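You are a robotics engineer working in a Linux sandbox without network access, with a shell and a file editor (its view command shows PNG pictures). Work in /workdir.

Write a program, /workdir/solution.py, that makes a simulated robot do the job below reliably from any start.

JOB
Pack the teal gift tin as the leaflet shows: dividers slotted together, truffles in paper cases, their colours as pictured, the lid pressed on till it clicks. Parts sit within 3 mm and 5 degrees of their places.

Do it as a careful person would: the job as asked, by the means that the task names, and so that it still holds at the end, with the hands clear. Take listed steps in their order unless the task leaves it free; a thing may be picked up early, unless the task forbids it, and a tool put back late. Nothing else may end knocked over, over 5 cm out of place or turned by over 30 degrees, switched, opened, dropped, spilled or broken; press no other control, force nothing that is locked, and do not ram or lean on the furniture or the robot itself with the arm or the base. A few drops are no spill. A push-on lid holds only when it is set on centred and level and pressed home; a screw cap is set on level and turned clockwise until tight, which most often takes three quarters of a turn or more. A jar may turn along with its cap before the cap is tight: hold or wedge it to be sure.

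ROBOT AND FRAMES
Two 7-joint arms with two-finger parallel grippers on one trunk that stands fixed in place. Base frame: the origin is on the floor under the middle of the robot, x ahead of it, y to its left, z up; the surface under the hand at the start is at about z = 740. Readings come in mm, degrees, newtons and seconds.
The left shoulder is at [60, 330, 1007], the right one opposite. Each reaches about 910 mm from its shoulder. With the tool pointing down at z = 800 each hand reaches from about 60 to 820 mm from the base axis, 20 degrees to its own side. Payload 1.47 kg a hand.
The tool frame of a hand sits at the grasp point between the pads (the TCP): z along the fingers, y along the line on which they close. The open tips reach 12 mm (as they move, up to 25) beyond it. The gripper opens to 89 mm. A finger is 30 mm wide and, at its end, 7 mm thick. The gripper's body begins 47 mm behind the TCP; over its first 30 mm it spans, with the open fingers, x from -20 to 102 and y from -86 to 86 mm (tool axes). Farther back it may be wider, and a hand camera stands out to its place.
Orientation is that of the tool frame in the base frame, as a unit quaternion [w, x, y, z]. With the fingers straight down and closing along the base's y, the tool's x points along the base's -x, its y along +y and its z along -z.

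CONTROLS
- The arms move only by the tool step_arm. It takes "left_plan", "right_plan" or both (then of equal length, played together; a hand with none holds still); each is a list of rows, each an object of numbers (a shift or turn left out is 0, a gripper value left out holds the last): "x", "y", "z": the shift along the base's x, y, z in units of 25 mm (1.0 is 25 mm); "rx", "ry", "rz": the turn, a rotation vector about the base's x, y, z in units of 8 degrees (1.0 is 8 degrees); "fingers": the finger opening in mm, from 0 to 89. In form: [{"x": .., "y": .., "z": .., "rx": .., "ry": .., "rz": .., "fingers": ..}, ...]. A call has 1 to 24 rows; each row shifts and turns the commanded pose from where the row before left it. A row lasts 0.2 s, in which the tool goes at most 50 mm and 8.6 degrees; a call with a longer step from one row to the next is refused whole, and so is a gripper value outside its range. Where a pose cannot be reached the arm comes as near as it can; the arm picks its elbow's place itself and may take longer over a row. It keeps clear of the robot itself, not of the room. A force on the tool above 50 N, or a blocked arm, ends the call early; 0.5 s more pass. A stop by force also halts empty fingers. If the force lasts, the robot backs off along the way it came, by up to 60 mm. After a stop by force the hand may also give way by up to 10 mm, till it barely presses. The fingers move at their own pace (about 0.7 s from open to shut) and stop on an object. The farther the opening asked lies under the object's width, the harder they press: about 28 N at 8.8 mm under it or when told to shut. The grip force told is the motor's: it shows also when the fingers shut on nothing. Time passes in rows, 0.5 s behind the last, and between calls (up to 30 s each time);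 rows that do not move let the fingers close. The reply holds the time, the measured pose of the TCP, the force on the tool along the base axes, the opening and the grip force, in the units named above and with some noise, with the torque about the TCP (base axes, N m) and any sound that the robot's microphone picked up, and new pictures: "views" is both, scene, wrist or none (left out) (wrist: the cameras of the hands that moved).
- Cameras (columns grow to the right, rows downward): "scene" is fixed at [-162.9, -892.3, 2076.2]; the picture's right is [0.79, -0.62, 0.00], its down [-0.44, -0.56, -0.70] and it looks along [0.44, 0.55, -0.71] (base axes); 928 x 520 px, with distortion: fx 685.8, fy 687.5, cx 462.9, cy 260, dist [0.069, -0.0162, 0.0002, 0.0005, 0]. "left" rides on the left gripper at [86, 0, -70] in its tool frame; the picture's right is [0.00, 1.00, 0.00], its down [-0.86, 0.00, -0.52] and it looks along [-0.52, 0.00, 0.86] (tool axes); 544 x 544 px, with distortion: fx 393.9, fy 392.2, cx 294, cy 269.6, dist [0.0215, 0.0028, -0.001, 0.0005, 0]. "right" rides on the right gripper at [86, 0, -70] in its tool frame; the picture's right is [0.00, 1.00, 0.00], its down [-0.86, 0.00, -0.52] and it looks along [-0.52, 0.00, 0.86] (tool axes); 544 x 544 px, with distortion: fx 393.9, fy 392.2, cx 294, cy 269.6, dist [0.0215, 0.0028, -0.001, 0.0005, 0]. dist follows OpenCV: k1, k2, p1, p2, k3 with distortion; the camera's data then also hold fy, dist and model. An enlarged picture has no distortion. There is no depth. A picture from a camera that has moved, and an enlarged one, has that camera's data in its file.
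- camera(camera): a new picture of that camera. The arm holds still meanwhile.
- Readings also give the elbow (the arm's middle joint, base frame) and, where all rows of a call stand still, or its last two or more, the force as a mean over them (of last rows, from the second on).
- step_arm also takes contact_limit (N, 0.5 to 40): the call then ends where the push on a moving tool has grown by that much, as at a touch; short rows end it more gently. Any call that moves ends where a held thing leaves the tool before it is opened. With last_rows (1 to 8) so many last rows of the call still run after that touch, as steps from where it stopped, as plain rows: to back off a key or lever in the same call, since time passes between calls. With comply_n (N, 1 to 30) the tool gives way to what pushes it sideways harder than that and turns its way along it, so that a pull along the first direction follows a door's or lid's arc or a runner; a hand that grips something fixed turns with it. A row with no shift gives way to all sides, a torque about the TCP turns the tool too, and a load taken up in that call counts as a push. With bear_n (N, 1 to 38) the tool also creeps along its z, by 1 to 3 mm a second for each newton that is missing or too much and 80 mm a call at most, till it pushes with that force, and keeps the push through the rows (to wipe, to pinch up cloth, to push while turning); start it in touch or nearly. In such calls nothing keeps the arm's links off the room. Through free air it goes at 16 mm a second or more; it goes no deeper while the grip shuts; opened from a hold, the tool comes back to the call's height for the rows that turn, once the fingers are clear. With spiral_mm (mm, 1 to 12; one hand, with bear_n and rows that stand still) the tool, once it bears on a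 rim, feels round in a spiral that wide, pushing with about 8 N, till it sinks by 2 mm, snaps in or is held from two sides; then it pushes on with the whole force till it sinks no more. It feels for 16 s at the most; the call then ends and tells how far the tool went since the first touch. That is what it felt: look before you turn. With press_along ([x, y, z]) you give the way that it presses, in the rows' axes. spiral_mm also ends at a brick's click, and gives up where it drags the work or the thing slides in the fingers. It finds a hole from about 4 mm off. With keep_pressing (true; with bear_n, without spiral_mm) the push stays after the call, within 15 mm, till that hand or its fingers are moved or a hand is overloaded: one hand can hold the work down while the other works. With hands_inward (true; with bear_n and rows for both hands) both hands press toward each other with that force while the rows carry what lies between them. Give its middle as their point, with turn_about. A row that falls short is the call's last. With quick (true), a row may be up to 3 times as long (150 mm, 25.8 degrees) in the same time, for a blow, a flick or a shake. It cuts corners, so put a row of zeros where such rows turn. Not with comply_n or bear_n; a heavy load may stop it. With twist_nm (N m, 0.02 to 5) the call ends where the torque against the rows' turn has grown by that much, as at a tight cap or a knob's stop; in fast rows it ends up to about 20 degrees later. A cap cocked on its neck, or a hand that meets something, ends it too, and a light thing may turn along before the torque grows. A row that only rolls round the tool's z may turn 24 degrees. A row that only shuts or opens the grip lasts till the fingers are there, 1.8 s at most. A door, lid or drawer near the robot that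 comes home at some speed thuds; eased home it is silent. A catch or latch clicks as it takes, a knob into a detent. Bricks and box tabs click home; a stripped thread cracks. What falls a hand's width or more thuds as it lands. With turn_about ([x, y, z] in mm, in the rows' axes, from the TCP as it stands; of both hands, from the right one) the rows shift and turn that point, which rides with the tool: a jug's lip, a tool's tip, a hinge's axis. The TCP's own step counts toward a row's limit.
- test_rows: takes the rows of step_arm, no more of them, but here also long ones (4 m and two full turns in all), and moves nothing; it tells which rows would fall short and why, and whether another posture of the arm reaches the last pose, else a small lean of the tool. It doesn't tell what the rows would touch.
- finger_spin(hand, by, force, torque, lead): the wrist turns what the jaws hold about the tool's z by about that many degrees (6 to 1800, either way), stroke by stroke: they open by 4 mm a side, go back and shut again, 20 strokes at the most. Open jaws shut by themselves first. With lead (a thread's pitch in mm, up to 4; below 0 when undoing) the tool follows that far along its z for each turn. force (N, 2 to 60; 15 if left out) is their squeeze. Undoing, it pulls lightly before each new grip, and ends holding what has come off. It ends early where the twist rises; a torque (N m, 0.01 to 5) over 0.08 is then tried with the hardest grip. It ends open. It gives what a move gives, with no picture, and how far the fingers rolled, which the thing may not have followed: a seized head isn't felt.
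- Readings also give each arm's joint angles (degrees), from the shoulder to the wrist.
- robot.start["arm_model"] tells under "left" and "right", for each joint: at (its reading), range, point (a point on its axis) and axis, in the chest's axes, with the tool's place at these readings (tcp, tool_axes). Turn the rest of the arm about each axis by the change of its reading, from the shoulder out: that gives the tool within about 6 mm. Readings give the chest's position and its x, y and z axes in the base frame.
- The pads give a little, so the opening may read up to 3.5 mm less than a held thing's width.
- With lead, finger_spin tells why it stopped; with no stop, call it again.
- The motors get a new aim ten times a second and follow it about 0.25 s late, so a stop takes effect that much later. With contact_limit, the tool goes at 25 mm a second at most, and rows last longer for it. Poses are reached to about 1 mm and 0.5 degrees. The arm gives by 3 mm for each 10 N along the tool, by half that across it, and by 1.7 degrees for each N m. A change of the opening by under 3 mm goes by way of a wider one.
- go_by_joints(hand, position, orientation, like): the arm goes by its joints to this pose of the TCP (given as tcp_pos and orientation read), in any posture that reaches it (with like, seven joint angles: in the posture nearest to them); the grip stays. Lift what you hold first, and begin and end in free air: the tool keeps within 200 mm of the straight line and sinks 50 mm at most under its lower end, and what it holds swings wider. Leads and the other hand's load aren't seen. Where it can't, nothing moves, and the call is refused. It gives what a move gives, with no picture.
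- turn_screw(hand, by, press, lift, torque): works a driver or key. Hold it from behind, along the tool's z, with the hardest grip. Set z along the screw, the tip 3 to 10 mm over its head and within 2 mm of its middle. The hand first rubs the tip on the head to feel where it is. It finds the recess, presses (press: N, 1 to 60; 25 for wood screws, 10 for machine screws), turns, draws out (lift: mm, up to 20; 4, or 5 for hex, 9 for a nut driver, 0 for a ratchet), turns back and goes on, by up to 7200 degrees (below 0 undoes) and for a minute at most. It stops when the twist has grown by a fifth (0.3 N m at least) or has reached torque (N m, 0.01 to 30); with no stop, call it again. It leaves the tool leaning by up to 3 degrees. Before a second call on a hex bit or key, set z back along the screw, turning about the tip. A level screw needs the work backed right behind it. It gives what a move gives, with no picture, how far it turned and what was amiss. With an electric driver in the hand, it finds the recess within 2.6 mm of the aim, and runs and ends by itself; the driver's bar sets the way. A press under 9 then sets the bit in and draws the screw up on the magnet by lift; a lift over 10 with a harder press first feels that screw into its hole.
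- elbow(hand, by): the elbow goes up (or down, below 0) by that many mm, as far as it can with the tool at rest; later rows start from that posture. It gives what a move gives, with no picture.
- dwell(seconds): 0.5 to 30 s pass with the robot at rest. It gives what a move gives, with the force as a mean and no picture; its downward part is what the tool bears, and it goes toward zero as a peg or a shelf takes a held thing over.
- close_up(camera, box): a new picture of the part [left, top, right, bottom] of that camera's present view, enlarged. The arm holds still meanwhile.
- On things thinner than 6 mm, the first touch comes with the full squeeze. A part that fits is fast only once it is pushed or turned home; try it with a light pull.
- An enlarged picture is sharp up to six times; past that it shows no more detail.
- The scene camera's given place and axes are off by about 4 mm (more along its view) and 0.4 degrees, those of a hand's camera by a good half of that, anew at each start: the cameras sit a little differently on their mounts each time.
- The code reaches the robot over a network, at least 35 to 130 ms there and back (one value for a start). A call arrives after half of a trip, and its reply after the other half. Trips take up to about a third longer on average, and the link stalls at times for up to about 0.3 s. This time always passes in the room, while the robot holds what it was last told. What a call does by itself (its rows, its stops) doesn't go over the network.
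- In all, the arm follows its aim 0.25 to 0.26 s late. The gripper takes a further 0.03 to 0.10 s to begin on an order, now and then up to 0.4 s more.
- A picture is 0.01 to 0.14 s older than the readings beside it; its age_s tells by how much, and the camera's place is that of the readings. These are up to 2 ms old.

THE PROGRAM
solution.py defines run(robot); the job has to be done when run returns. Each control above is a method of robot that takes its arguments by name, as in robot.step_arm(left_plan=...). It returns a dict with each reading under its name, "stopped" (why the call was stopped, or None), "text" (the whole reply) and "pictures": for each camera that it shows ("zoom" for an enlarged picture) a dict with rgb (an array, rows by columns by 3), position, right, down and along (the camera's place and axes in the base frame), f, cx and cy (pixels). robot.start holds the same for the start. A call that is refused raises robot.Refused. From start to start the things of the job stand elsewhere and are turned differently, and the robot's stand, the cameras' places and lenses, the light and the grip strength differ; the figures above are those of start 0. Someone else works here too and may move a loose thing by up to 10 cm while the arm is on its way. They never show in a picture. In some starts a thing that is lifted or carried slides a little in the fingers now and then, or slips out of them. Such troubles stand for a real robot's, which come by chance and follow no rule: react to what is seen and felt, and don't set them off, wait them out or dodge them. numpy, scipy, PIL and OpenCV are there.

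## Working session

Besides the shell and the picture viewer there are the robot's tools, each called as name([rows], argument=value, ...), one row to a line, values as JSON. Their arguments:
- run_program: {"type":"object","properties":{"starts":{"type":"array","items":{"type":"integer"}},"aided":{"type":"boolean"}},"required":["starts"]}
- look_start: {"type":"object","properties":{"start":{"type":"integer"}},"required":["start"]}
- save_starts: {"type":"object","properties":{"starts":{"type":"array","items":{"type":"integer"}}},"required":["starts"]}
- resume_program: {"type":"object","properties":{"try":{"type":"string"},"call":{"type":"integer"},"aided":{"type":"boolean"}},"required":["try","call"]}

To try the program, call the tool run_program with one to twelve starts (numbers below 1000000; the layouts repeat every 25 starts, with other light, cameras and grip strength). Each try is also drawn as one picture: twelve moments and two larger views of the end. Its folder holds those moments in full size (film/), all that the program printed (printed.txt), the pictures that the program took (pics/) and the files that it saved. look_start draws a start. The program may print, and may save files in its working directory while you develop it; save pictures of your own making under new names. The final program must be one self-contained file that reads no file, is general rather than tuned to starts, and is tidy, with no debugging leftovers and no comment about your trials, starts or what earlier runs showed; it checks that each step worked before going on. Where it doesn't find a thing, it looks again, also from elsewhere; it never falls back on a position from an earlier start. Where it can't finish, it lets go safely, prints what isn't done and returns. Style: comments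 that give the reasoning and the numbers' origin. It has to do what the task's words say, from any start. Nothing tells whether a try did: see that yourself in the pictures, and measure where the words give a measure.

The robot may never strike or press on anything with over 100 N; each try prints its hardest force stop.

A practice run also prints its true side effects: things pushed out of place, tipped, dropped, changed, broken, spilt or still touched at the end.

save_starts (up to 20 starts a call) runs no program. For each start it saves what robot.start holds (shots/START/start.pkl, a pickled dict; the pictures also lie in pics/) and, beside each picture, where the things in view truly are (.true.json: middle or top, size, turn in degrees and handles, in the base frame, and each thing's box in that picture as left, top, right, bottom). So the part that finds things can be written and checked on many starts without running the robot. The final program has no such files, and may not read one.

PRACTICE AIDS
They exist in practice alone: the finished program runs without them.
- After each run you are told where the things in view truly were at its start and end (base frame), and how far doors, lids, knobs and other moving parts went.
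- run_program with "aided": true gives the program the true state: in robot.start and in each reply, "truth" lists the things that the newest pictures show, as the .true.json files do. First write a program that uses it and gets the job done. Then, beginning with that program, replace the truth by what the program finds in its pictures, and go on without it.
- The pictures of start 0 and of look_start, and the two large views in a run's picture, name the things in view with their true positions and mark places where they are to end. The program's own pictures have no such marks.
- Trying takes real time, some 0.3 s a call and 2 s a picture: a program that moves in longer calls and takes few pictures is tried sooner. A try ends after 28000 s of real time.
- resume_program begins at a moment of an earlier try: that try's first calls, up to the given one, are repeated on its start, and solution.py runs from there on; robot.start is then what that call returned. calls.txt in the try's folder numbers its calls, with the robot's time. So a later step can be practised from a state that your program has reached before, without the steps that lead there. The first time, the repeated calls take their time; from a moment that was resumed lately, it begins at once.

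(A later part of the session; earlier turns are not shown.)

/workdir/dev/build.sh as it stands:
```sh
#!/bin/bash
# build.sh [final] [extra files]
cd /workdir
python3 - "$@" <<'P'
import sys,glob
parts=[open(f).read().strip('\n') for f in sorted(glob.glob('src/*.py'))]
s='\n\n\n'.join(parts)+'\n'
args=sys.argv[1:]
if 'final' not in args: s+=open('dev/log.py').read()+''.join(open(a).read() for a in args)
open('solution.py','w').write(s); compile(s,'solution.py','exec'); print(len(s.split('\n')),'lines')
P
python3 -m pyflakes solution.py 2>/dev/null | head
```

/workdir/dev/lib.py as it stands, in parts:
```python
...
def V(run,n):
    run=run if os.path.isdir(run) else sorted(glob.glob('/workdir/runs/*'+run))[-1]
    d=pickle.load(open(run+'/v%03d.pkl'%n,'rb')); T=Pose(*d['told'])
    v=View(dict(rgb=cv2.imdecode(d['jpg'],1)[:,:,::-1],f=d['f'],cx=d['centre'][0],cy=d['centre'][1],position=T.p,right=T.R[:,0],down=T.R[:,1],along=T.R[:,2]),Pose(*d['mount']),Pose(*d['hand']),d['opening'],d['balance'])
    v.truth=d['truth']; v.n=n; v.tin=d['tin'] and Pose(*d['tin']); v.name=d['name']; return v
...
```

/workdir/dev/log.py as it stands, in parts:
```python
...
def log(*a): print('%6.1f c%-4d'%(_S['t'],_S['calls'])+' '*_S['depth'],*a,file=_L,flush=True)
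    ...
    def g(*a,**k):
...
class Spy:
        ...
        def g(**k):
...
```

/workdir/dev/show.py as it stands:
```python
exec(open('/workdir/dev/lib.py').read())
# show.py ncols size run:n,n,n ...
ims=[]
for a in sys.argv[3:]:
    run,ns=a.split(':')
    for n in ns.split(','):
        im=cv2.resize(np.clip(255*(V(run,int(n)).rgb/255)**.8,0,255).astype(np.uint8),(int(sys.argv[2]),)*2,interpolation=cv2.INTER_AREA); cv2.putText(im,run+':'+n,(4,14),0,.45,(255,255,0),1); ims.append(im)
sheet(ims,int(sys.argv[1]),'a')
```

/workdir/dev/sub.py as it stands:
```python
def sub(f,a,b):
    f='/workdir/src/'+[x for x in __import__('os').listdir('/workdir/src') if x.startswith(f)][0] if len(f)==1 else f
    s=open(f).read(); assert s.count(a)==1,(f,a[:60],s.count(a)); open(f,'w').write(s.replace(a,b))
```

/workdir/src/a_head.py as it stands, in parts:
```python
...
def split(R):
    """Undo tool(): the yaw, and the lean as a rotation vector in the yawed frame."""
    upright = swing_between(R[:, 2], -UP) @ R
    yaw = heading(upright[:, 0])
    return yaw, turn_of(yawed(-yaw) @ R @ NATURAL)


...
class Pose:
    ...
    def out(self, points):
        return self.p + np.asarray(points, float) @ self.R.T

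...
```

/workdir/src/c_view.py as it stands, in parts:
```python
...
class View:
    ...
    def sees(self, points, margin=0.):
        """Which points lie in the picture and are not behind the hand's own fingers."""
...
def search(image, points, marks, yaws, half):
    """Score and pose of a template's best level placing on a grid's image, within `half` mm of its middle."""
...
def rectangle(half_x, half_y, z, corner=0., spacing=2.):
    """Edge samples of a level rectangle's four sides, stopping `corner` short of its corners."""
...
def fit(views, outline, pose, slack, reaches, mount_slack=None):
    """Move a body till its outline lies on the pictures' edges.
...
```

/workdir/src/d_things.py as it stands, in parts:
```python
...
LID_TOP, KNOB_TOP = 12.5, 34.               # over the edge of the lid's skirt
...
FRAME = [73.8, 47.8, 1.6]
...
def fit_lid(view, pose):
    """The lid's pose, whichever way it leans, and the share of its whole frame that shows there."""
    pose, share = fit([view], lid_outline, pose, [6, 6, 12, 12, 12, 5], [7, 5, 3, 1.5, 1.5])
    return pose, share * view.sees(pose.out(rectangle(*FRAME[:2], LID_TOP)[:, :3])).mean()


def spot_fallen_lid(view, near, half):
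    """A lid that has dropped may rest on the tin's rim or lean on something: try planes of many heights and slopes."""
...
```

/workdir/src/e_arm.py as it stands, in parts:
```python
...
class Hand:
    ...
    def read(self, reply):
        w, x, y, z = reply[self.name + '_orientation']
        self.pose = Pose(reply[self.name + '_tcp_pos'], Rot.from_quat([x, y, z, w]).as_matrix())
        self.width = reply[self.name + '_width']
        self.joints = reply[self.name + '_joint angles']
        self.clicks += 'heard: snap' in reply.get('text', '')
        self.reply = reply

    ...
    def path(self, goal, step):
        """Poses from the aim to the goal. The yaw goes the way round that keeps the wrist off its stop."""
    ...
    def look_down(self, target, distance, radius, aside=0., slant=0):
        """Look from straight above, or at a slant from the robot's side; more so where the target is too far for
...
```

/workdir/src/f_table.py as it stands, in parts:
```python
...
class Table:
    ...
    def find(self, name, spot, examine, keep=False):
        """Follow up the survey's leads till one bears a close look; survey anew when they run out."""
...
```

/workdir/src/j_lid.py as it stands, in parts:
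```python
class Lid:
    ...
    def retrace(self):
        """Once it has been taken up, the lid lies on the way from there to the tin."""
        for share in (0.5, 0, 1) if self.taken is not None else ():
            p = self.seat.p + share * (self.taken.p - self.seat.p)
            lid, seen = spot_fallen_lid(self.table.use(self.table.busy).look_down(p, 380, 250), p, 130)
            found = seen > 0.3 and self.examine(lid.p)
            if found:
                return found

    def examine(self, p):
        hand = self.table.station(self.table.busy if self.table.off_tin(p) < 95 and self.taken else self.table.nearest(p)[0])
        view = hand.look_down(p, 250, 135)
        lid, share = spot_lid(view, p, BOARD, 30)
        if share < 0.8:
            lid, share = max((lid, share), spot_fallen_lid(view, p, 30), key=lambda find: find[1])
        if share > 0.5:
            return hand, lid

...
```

```bash
cd /workdir; grep -h "spot_fallen_lid" runs/059_start{19,12,3,7,14}/log.txt | grep " 30 ->" | sed 's/.*->//' | sed 's/\[\]//' | tr '\n' ' '; echo; grep -v "grip\|inspect\|> take\|> put\|done" runs/059_start22/log.txt | cut -c1-190 | sed 's/TRUE.*//' | tail -n +8 | head -110
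```

```text
 (<628.3,83.0,775.9 y78.2 t23.2> 1.00)   (<646.6,117.7,779.6 y75.1 t19.8> 0.95)   (<628.1,84.8,776.0 y78.5 t23.2> 1.00)   (<594.9,104.6,785.1 y74.8 t23.9> 1.00)   (<540.6,105.6,798.5 y-72.3 t0.0> 0.99)   (<570.5,91.2,795.3 y-89.8 t10.1> 1.00)   (<520.6,110.0,798.3 y-73.3 t0.1> 0.98)   (<564.5,102.5,794.3 y-56.9 t11.2> 0.93)   (<608.5,56.5,783.6 y-53.5 t17.6> 0.97)   (<624.2,99.9,775.7 y-80.3 t23.3> 1.00)   (<567.2,77.4,793.3 y-68.3 t10.2> 0.98)   (<615.7,114.2,776.5 y-78.5 t23.7> 1.00)   (<511.2,12.4,798.1 y64.1 t0.3> 1.00)   (<595.8,27.8,777.4 y-90.7 t25.0> 1.00)   (<602.5,69.8,775.8 y-81.9 t23.5> 1.00)   (<600.4,13.9,775.9 y-91.4 t23.4> 1.00)   (<612.6,18.6,775.7 y81.6 t23.3> 1.00)   (<551.4,27.4,793.6 y60.9 t12.6> 1.00)   (<638.6,198.6,781.6 y16.8 t19.8> 0.90)   (<577.4,174.6,795.5 y2.8 t8.9> 0.97)   (<545.1,189.0,798.5 y-11.6 t0.1> 1.00)   (<589.2,191.1,794.7 y-0.1 t9.3> 0.98)   (<639.6,222.1,780.2 y22.5 t18.4> 0.96)   (<640.5,195.0,782.3 y9.3 t18.4> 0.96)   (<665.9,-0.2,778.5 y77.0 t26.2> 1.00)   (<676.5,-0.3,775.8 y76.0 t23.3> 1.00)   (<605.5,39.5,797.1 y-86.8 t8.7> 1.00)   (<657.8,3.1,784.7 y-79.6 t20.7> 1.00)   (<676.5,-5.3,777.4 y81.2 t22.6> 1.00)   (<649.3,51.8,783.9 y-76.6 t23.9> 0.95)  
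  59.3 c37   > move_tin  <578.2,75.0,753.5 y48.9 t0.0> 10.00
  73.6 c39    = approach left <570.5,63.8,812.8 y-131.1 t0.0> -> 1.14 err [-0.1  0.4]
  79.6 c42    = push left tips [618.1  39.6 799.3] short by 1.0
  82.6 c44   = move_tin -> None <578.2,75.0,753.5 y48.9 t0.0> v11
  82.6 c44   > find_tin 
  88.6 c47   = find_tin -> None <580.0,72.9,753.5 y48.5 t0.0> v12
  88.6 c47   > calibrate  right
 113.5 c63   = calibrate -> None [ 1.65  1.15 -4.26] [0.11 0.2  0.03] <579.1,74.5,753.2 y48.7 t0.1> eye  
 113.5 c63   > calibrate  left
 142.7 c82   = calibrate -> None [-1.8   2.03 -0.33] [ 0.05  0.09 -0.43] <578.9,74.7,753.7 y48.9 t0.0> eye  
 148.1 c84   = spot_lid v026 (<577.8,81.5,787.2 y48.7 t0.0> 0.40) 
 148.1 c84   > survey 
 179.6 c104  = survey -> None <578.9,74.9,753.7 y48.9 t0.0> v31
 179.6 c104  = plan_tin  right <lambda> -> (<578.9,50.9,753.7 y48.9 t0.0> 10.00) 
 179.6 c104  > move_tin  <578.9,50.9,753.7 y48.9 t0.0> 10.00
 191.6 c106   = approach left <538.5,110.0,813.0 y48.9 t0.0> -> -0.79 err [ 0.1 -0.2]
 196.4 c109   = push left tips [539.4  85.7 798.1] short by -0.4
 199.4 c111  = move_tin -> None <578.9,50.9,753.7 y48.9 t0.0> v31
 199.4 c111  > find_tin 
 204.6 c114  = find_tin -> None <579.4,50.5,753.5 y49.1 t0.0> v32
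 212.6 c119  = spot_lid v033 (<711.8,-156.3,753.5 y-90.0 t0.0> 0.46) 
 212.6 c119  = spot_fallen_lid v033 [ 685.1 -177.7  753.5] 30 -> (<684.1,-181.2,758.5 y0.1 t0.7> 0.54) []
 226.6 c124   = approach right <683.9,-181.4,806.5 y13.4 t0.0> 16 -> 1.13 err [0.2 0.3]
 231.6 c127  ! take Trouble('the fingers missed the knob')
 235.4 c130  = spot_lid v034 (<572.7,49.8,787.0 y48.9 t0.0> 0.50) 
 248.3 c135  = spot_lid v035 (<749.2,109.9,753.5 y-89.7 t0.0> 0.98) 
 259.2 c141   = approach left <748.0,110.3,801.4 y-17.7 t3.0> 16 -> -0.13 err [-0.5  0.4]
 263.6 c144  = take -> (left <-0.7,0.3,48.0 y72.3 t3.1>) 
 269.6 c148  ## DROP 66.90357548896996
 275.2 c152  = spot_lid v036 (<572.5,50.3,787.0 y49.1 t0.0> 0.41) 
 277.5 c154  = spot_fallen_lid v037 [664.3  80.1 770.3] 130 -> (<681.5,54.1,782.3 y45.4 t18.5> 0.77) []
 287.2 c156  = spot_lid v038 (<677.4,44.2,753.5 y47.2 t0.0> 0.42) 
 287.2 c156  = spot_fallen_lid v038 [681.5  54.1 782.3] 30 -> (<680.8,54.4,782.9 y45.4 t19.1> 0.97) []
 302.6 c163   = approach left <689.5,51.5,829.5 y-18.4 t3.8> 16 -> 0.81 err [-0.2  0.6]
 308.2 c167  = take -> (left <-5.4,0.4,47.8 y-62.9 t15.2>) 
 310.3 c168  ## DROP 31.81348292819385
 317.5 c174  = spot_lid v039 (<572.7,50.3,787.0 y49.3 t0.0> 0.39) 
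 319.8 c176  = spot_fallen_lid v040 [630.1  52.5 784.9] 130 -> (<611.5,55.3,794.8 y62.1 t7.3> 0.75) []
 330.1 c178  = spot_lid v041 (<612.5,39.3,753.5 y63.0 t0.0> 0.40) 
 330.1 c178  = spot_fallen_lid v041 [611.5  55.3 794.8] 30 -> (<611.3,55.5,795.7 y62.3 t8.4> 1.00) []
 351.9 c187   = approach left <618.3,55.3,843.2 y178.2 t8.4> 16 -> -0.38 err [0.6 1. ]
 357.3 c191  = take -> (left <0.6,-0.8,47.8 y116.1 t0.2>) 
 362.5 c192  ## DROP 99.66008921812684
 370.1 c198  = spot_lid v042 (<572.2,50.5,787.0 y49.0 t0.0> 0.39) 
 372.5 c200  = spot_fallen_lid v043 [595.2  53.  791.4] 130 -> (<687.2,80.5,783.0 y52.5 t18.1> 0.62) []
 383.1 c202  = spot_lid v044 (<684.4,68.4,753.5 y54.4 t0.0> 0.45) 
 383.1 c202  = spot_fallen_lid v044 [687.2  80.5 783. ] 30 -> (<686.7,79.5,782.5 y52.5 t18.3> 0.97) []
 406.4 c212   = approach left <695.4,78.3,829.2 y172.0 t3.7> 16 -> -0.03 err [0.  0.4]
 412.2 c216  = take -> (left <5.8,-0.3,47.2 y119.9 t14.6>) 
 417.6 c217  ## DROP 8.848073040121243
 422.8 c221  = spot_lid v045 (<578.3,56.7,787.0 y49.1 t0.0> 0.29) 
 425.1 c223  = spot_fallen_lid v046 [632.8  64.9 784.7] 130 -> (<587.4,52.3,798.6 y34.3 t0.3> 0.72) []
 433.4 c225  = spot_lid v047 (<594.1,67.1,753.5 y34.5 t0.0> 0.37) 
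 433.4 c225  = spot_fallen_lid v047 [587.4  52.3 798.6] 30 -> (<587.7,52.6,798.7 y34.3 t0.1> 1.00) []
 449.9 c233   = approach left <587.7,52.7,846.7 y-27.7 t0.0> 16 -> 0.62 err [ 0.4 -0.1]
 452.7 c235  = take -> (left <-0.5,0.6,48.9 y-62.1 t0.1>) 
 454.3 c236  ## DROP 86.54885463647996
 459.5 c240  = spot_lid v048 (<572.4,50.5,787.0 y49.1 t0.0> 0.39) 
 463.8 c244  = spot_fallen_lid v049 [583.5  51.6 792.9] 130 -> (<684.1,64.4,779.9 y50.6 t18.1> 0.60) []
 472.8 c246  = spot_lid v050 (<679.5,53.5,753.5 y52.2 t0.0> 0.40) 
 472.8 c246  = spot_fallen_lid v050 [684.1  64.4 779.9] 30 -> (<682.2,64.3,782.4 y50.5 t19.2> 0.97) []
 485.2 c250   = approach left <691.1,61.9,829.1 y-15.6 t3.8> 16 -> 3.42 err [ 0.9 -0.2]
 487.8 c252  ! take Trouble('the fingers missed the knob')
 493.3 c257  = spot_lid v051 (<578.1,57.4,787.0 y48.9 t0.0> 0.43) 
 495.6 c259  = spot_fallen_lid v052 [583.5  51.6 792.9] 130 -> (<572.3,48.5,783.4 y49.3 t3.0> 0.49) []
 504.7 c261  = spot_lid v053 (<560.5,46.4,753.5 y49.0 t0.0> 0.39) 
 504.7 c261  = spot_fallen_lid v053 [572.3  48.5 783.4] 30 -> (<569.4,49.1,778.3 y49.0 t0.8> 0.51) []
 522.6 c270   = approach left <569.7,49.0,826.3 y-28.9 t0.0> 16 -> -0.09 err [ 0.6 -0.3]
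 527.2 c273  ! take Trouble('the fingers missed the knob')
 530.3 c276  = spot_lid v054 (<578.0,57.2,787.0 y48.9 t0.0> 0.46) 
 534.5 c280  = spot_fallen_lid v055 [583.4  51.6 792.9] 130 -> (<572.2,49.1,784.8 y49.1 t2.7> 0.46) []
 544.6 c282  = spot_lid v056 (<560.6,46.4,753.5 y49.1 t0.0> 0.42) 
 544.6 c282  = spot_fallen_lid v056 [572.2  49.1 784.8] 30 -> (<569.7,49.1,778.5 y49.1 t0.8> 0.50) []
 552.9 c286  = spot_fallen_lid v057 [579.2  50.5 787. ] 130 -> (<573.4,52.3,792.9 y49.1 t11.6> 0.48) []
 562.3 c288  = spot_lid v058 (<560.4,46.1,753.5 y49.0 t0.0> 0.44) 
 562.3 c288  = spot_fallen_lid v058 [573.4  52.3 792.9] 30 -> (<578.7,53.0,802.7 y50.4 t7.5> 0.44) []
 569.7 c292  = spot_fallen_lid v059 [587.7  52.6 798.7] 130 -> (<577.7,51.6,810.6 y51.5 t17.9> 0.38) []
 578.9 c294  = spot_lid v060 (<561.2,46.5,753.5 y49.0 t0.0> 0.44) 
 578.9 c294  = spot_fallen_lid v060 [577.7  51.6 810.6] 30 -> (<570.1,49.3,779.6 y49.0 t0.8> 0.54) []
 596.5 c303   = approach left <570.3,49.2,827.6 y-28.8 t0.0> 16 -> -0.30 err [0.2 0.3]
 601.1 c306  ! take Trouble('the fingers missed the knob')
 604.1 c309  = spot_lid v061 (<578.2,57.4,787.0 y48.9 t0.0> 0.41) 
 608.4 c313  = spot_fallen_lid v062 [583.5  51.6 792.9] 130 -> (<572.0,48.7,784.5 y49.2 t2.7> 0.47) []
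 617.9 c315  = spot_lid v063 (<560.3,46.6,753.5 y49.0 t0.0> 0.42) 
 617.9 c315  = spot_fallen_lid v063 [572.   48.7 784.5] 30 -> (<568.1,48.5,776.3 y48.4 t4.0> 0.46) []
 624.4 c317  = spot_fallen_lid v064 [579.3  50.5 787. ] 130 -> (<579.0,51.5,812.5 y50.1 t8.8> 0.51) []
 633.8 c319  = spot_lid v065 (<561.3,46.4,753.5 y49.1 t0.0> 0.46) 
 633.8 c319  = spot_fallen_lid v065 [579.   51.5 812.5] 30 -> (<570.8,49.3,780.9 y49.0 t1.0> 0.55) []
 654.0 c330   = approach left <571.1,49.1,828.8 y-28.8 t0.0> 16 -> -0.93 err [-0.3  0.2]
 658.6 c333  ! take Trouble('the fingers missed the knob')
 661.6 c336  = spot_lid v066 (<578.0,57.5,787.0 y48.9 t0.0> 0.44) 
 663.9 c338  = spot_fallen_lid v067 [583.4  51.6 792.9] 130 -> (<572.3,48.5,783.8 y49.3 t2.8> 0.52) []
 672.4 c340  = spot_lid v068 (<560.2,46.6,753.5 y49.1 t0.0> 0.41) 
 672.4 c340  = spot_fallen_lid v068 [572.3  48.5 783.8] 30 -> (<569.5,49.4,778.5 y49.1 t0.7> 0.50) []
 689.2 c349   = approach left <569.8,49.2,826.5 y-28.9 t0.0> 16 -> 0.04 err [ 0.2 -1.5]
 694.2 c352  ! take Trouble('the fingers missed the knob')
 697.2 c355  = spot_lid v069 (<578.3,57.3,787.0 y48.9 t0.0> 0.38) 
 699.5 c357  = spot_fallen_lid v070 [583.5  51.6 792.9] 130 -> (<572.1,48.5,783.8 y49.3 t2.8> 0.49) []
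 712.1 c361  = spot_lid v071 (<560.6,46.4,753.5 y49.0 t0.0> 0.42) 
 712.1 c361  = spot_fallen_lid v071 [572.1  48.5 783.8] 30 -> (<568.0,48.3,775.5 y48.5 t3.6> 0.49) []
 718.6 c363  = spot_fallen_lid v072 [579.4  50.6 787. ] 130 -> (<571.8,49.3,783.6 y49.1 t2.7> 0.50) []
 729.4 c367  = spot_lid v073 (<560.6,46.4,753.5 y49.1 t0.0> 0.43) 
 729.4 c367  = spot_fallen_lid v073 [571.8  49.3 783.6] 30 -> (<579.1,22.2,733.5 y48.7 t2.7> 0.44) []
 736.0 c369  = spot_fallen_lid v074 [587.7  52.6 798.7] 130 -> (<577.2,53.2,812.4 y51.5 t20.6> 0.41) []
 746.3 c371  = spot_lid v075 (<561.2,46.4,753.5 y49.1 t0.0> 0.44) 
 746.3 c371  = spot_fallen_lid v075 [577.2  53.2 812.4] 30 -> (<570.3,49.4,780.1 y49.1 t0.5> 0.55) []
 759.3 c376   = approach left <570.4,49.3,828.1 y-28.8 t0.0> 16 -> 0.01 err [1.1 0.6]
 763.9 c379  ! take Trouble('the fingers missed the knob')
```

```bash
cd /workdir; rm -f v/a.png; python3 dev/show.py 3 420 059_start22:49,50,51,52,57,33
```

```text
(no output)
```

View /workdir/v/a.png

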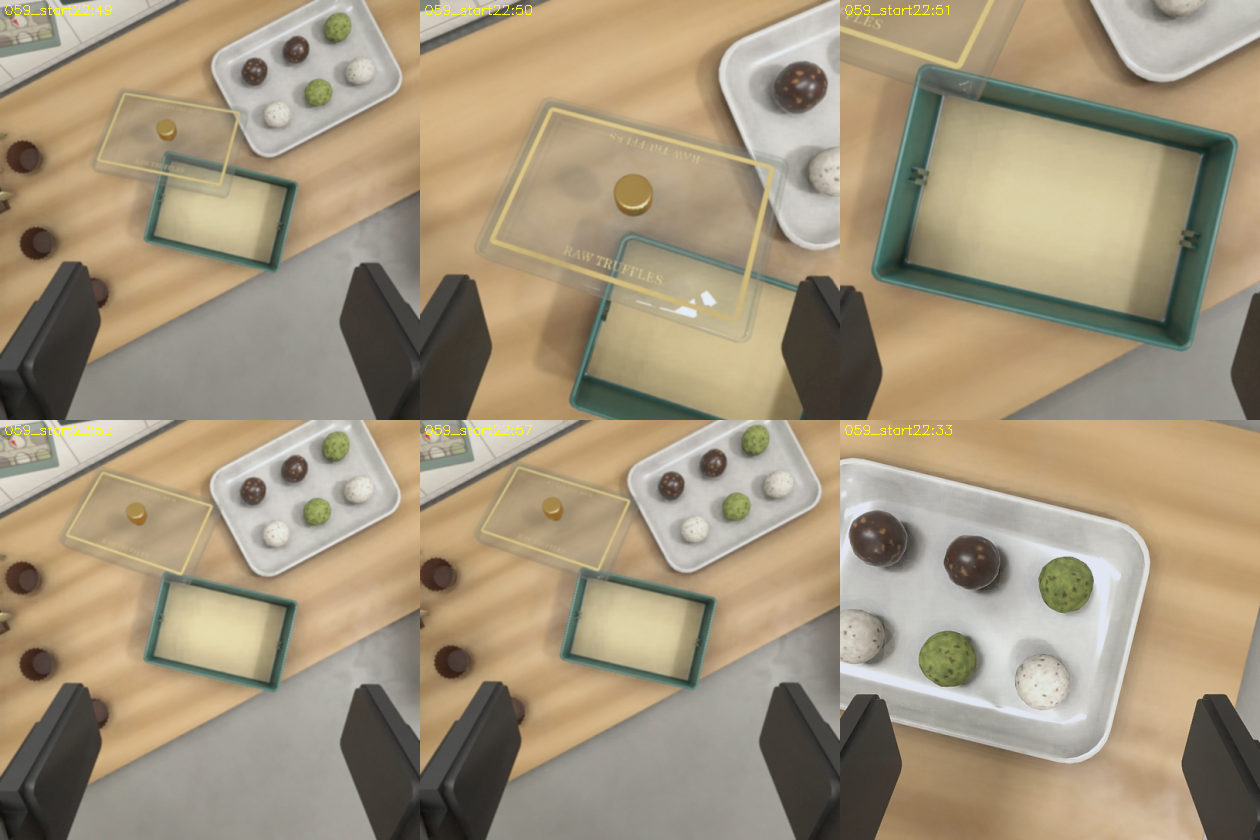

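```bash
cd /workdir; cat > /tmp/e.py <<'E'
exec(open('/workdir/dev/sub.py').read())
sub('j','''        if share < 0.8:
            lid, share = max((lid, share), spot_fallen_lid(view, p, 30), key=lambda find: find[1])
        if share > 0.5:
            return hand, lid''','''        if share < 0.8:
            lid, share = max((lid, share), spot_fallen_lid(view, p, 30), key=lambda find: find[1])
        if share > 0.65:                    # the dish's rim and the tin's match up to 0.55
            return hand, lid''')
sub('j','''look_down(p, 380, 250), p, 130)''','''look_down(p, 400, 270), p, 170)''')
E
python3 /tmp/e.py; cat > /tmp/s.py <<'E'
exec(open('/workdir/dev/lib.py').read())
for n in (52,57,59):
    v=V('059_start22',n); t=time.time(); p,s=spot_fallen_lid(v,[583,51],170); print(p.p,p.yaw,p.tilt,s,time.time()-t)
E
python3 /tmp/s.py; grep -h "= spot_lid" runs/0[2-5]*/log.txt | grep "753.5 y" | sed 's/.*> \([0-9.]*\)).*/\1/' | sort | uniq -c | awk '$2>0.5' | tr '\n' ' '; grep -B3 -A3 "3.42 err" runs/059_start22/log.txt | cut -c1-200; grep -h "spot_fallen_lid" runs/059_start*/log.txt | grep " 130 ->" | sed 's/.*> \([0-9.]*\)).*/\1/' | sort | tr '\n' ' '
```

```text
[738.89  74.95 777.03] 42.44173392101873 15.495411847672493 0.5870535714285714 8.789799690246582
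[738.92  75.   776.83] 42.45439180722418 15.406910245496649 0.5982142857142857 9.067045211791992
[739.44  75.06 775.66] 42.59335701556293 14.951523507120951 0.5535714285714286 10.63503122329712
      1 0.51       1 0.58       1 0.62       1 0.67       1 0.97      28 0.98      15 0.99      11 1.00  472.8 c246  = spot_lid v050 (<679.5,53.5,753.5 y52.2 t0.0> 0.40) TRUE gift tin [579.0, 51.0, 776.0] y49.0 t0
 472.8 c246  = spot_fallen_lid v050 [684.1  64.4 779.9] 30 -> (<682.2,64.3,782.4 y50.5 t19.2> 0.97) []
 472.8 c246  > take the lid left <682.2,64.3,782.4 y50.5 t19.2>
 485.2 c250   = approach left <691.1,61.9,829.1 y-15.6 t3.8> 16 -> 3.42 err [ 0.9 -0.2]
 486.4 c251   = grip left 40 -> 39.50 0.0N
 487.8 c252  ! take Trouble('the fingers missed the knob')
 493.3 c257  = inspect  -> v051 TRUE tin [579.0, 51.0, 776.0] y49.0 (est-true [ 0.2 -0.5]);
0.38 0.41 0.46 0.47 0.48 0.49 0.49 0.50 0.51 0.52 0.60 0.62 0.62 0.72 0.72 0.75 0.77 0.77 0.81 0.83 0.83 0.85 0.86 0.86 0.89 0.89 0.90 0.91 0.93 0.94 0.94 0.94 0.94 0.95 0.96 0.98 0.98 0.98 0.99 1.00 1.00 1.00 1.00 1.00 1.00 
```

```bash
cd /workdir; grep "= spot_lid" runs/0[2-5]*/log.txt | grep "753.5 y" | grep "> 0\.\(5[1-9]\|6\)" | cut -c1-120; cat > /tmp/s.py <<'E'
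exec(open('/workdir/dev/lib.py').read())
import re
from multiprocessing import Pool
cv2.setNumThreads(1)
jobs=[]
for f in glob.glob('/workdir/runs/059_*/log.txt'):
    for l in open(f):
        m=re.search(r'spot_fallen_lid v(\d+) \[(.*?)\] (\d+)',l)
        if m and m[3]=='130': jobs.append((os.path.dirname(f),int(m[1]),list(map(float,m[2].split()))))
jobs=jobs[::3]
def one(j):
    v=V(j[0],j[1]); got=[]
    def fl(view,pose):
        pose, share = fit([view], lid_outline, pose, [6, 6, 12, 12, 12, 5], [7, 5, 3, 2.5])
        r=pose, share * view.sees(pose.out(rectangle(*FRAME[:2], LID_TOP)[:, :3])).mean()
        got.append(r); return r
    globals()['fit_lid']=fl
    p,s=spot_fallen_lid(v,j[2],170)
    return j[0][-2:],j[1],p.p.round(),round(s,2),'other',round(max([g[1] for g in got if np.linalg.norm(g[0].p-p.p)>25]+[0]),2),'rank',[i for i,g in enumerate(got) if np.linalg.norm(g[0].p-p.p)<8]
for r in Pool(4).map(one,jobs): print(*r)
E
nproc; time python3 /tmp/s.py
```

```text
runs/022_start12/log.txt: 939.9 c603  = spot_lid v117 (<667.0,43.0,753.5 y-90.1 t0.0> 0.67) TRUE paper case [542.0, 85.0
runs/059_start12/log.txt: 306.2 c159  = spot_lid v039 (<627.3,90.5,753.5 y-80.4 t0.0> 0.62) TRUE gift tin [520.0, 116.0,
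runs/059_start14/log.txt: 218.5 c120  = spot_lid v035 (<680.1,8.6,753.5 y76.0 t0.0> 0.58) TRUE gift tin [589.0, 48.0, 77
runs/059_start7/log.txt: 280.7 c135  = spot_lid v031 (<575.1,199.7,753.5 y-1.6 t0.0> 0.51) TRUE gift tin [531.0, 186.0, 
2
14 31 [666.  -1. 778.] 1.0 other 0.54 rank [0, 2, 3, 4]
14 40 [658.   3. 783.] 1.0 other 0.75 rank [0, 3, 4, 5, 6, 7]
22 37 [681.  54. 782.] 0.97 other 0 rank [1, 2, 3, 4, 6]
22 46 [587.  52. 798.] 0.98 other 0 rank [0, 1, 2, 3, 4, 5, 6, 7]
22 55 [739.  75. 776.] 0.9 other 0.53 rank [0, 2, 4, 5, 6]
22 62 [739.  75. 777.] 0.93 other 0.52 rank [0, 3, 4, 5, 7]
22 70 [739.  75. 776.] 0.91 other 0.49 rank [0, 2, 4, 5]
t3 30 [511.  12. 798.] 0.78 other 0 rank [0, 1, 2, 3, 4, 5, 6]
t3 39 [601.  13. 775.] 1.0 other 0.76 rank [0, 4, 5, 6]
12 29 [520. 110. 797.] 0.93 other 0 rank [0, 1, 2, 3, 4, 5, 6, 7]
12 38 [625. 100. 775.] 1.0 other 0.54 rank [3, 5, 7]
t7 21 [639. 199. 781.] 1.0 other 0 rank [0, 1, 3, 4, 5, 6]
t7 30 [589. 191. 794.] 0.94 other 0 rank [0, 1, 2, 3, 4, 5, 7]
19 23 [629.  83. 775.] 1.0 other 0.77 rank [0, 3, 4, 5, 6, 7]
19 32 [595. 104. 784.] 1.0 other 0.81 rank [0, 1, 4]
real	1m4.203s
user	2m5.696s
sys	0m0.407s
```

```bash
cd /workdir; cat > /tmp/e.py <<'E'
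exec(open('/workdir/dev/sub.py').read())
sub('d','[7, 5, 3, 1.5, 1.5])','[7, 5, 3, 2.5])')
sub('j','''            lid, share = max((lid, share), spot_fallen_lid(view, p, 30), key=lambda find: find[1])
        if share > 0.65:                    # the dish's rim and the tin's match up to 0.55''','''            lid, share = spot_fallen_lid(view, p, 30)
        if share > 0.75:                    # the dish's rim and the tin's match up to 0.65''')
sub('j','seen > 0.3 and','seen > 0.55 and')
E
python3 /tmp/e.py; cat > /tmp/s.py <<'E'
exec(open('/workdir/dev/lib.py').read())
import re
from multiprocessing import Pool
cv2.setNumThreads(1)
jobs=[]
for f in glob.glob('/workdir/runs/059_*/log.txt'):
    for l in open(f):
        m=re.search(r'spot_fallen_lid v(\d+) \[(.*?)\] (\d+) -> (.*?\))',l)
        if m and m[3]=='30': jobs.append((os.path.dirname(f),int(m[1]),list(map(float,m[2].split())),m[4]))
jobs=jobs[::4]+[j for j in jobs if j[0][-2:]=='22' and j[1] in (33,53,60,65)]
if os.path.exists('/workdir/runs/022_start12/v117.pkl'): jobs.append(('/workdir/runs/022_start12',117,[667,43],'0.67'))
def one(j):
    v=V(j[0],j[1])
    p,s=spot_fallen_lid(v,j[2],30)
    return j[0][-2:],j[1],p.p.round(1),round(p.tilt,1),round(s,2),j[3]
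for r in Pool(2).map(one,jobs): print(*r)
E
time python3 /tmp/s.py
```

```text
14 32 [665.9  -0.2 778.5] 26.2 1.0 (<665.9,-0.2,778.5 y77.0 t26.2> 1.00)
14 44 [676.5  -5.3 777.4] 22.6 1.0 (<676.5,-5.3,777.4 y81.2 t22.6> 1.00)
22 41 [611.3  55.5 795.7] 8.4 0.99 (<611.3,55.5,795.7 y62.3 t8.4> 1.00)
22 53 [578.6  52.4 802.5] 7.1 0.55 (<569.4,49.1,778.3 y49.0 t0.8> 0.51)
22 63 [578.8  52.4 802.7] 6.8 0.57 (<568.1,48.5,776.3 y48.4 t4.0> 0.46)
22 73 [578.7  52.7 802. ] 7.1 0.55 (<579.1,22.2,733.5 y48.7 t2.7> 0.44)
t3 37 [602.5  69.8 775.8] 23.5 1.0 (<602.5,69.8,775.8 y-81.9 t23.5> 1.00)
12 30 [520.6 110.  798.3] 0.1 0.99 (<520.6,110.0,798.3 y-73.3 t0.1> 0.98)
12 42 [567.2  77.4 793.3] 10.3 0.98 (<567.2,77.4,793.3 y-68.3 t10.2> 0.98)
t7 28 [545.1 189.  798.5] 0.1 0.99 (<545.1,189.0,798.5 y-11.6 t0.1> 1.00)
19 24 [628.3  83.  775.8] 23.2 1.0 (<628.3,83.0,775.9 y78.2 t23.2> 1.00)
19 36 [540.6 105.6 798.5] 0.0 0.99 (<540.6,105.6,798.5 y-72.3 t0.0> 0.99)
22 33 [ 684.2 -181.2  758.5] 0.6 0.57 (<684.1,-181.2,758.5 y0.1 t0.7> 0.54)
22 53 [578.6  52.4 802.5] 7.1 0.55 (<569.4,49.1,778.3 y49.0 t0.8> 0.51)
22 60 [570.   49.3 779.5] 0.3 0.56 (<570.1,49.3,779.6 y49.0 t0.8> 0.54)
22 65 [579.2  52.2 804.1] 7.1 0.58 (<570.8,49.3,780.9 y49.0 t1.0> 0.55)
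12 117 [667.   43.1 755.1] 0.4 1.0 0.67
real	0m31.317s
user	1m0.575s
sys	0m0.201s
```

```bash
cd /workdir; sed -i "s/match up to 0.65/match up to 0.6/" src/j_lid.py; dev/build.sh final; cp solution.py keep/final_v3.py; rm -rf keep/src_v3; cp -r src keep/src_v3; grep -n "covers" solution.py
```

```text
1964 lines
```

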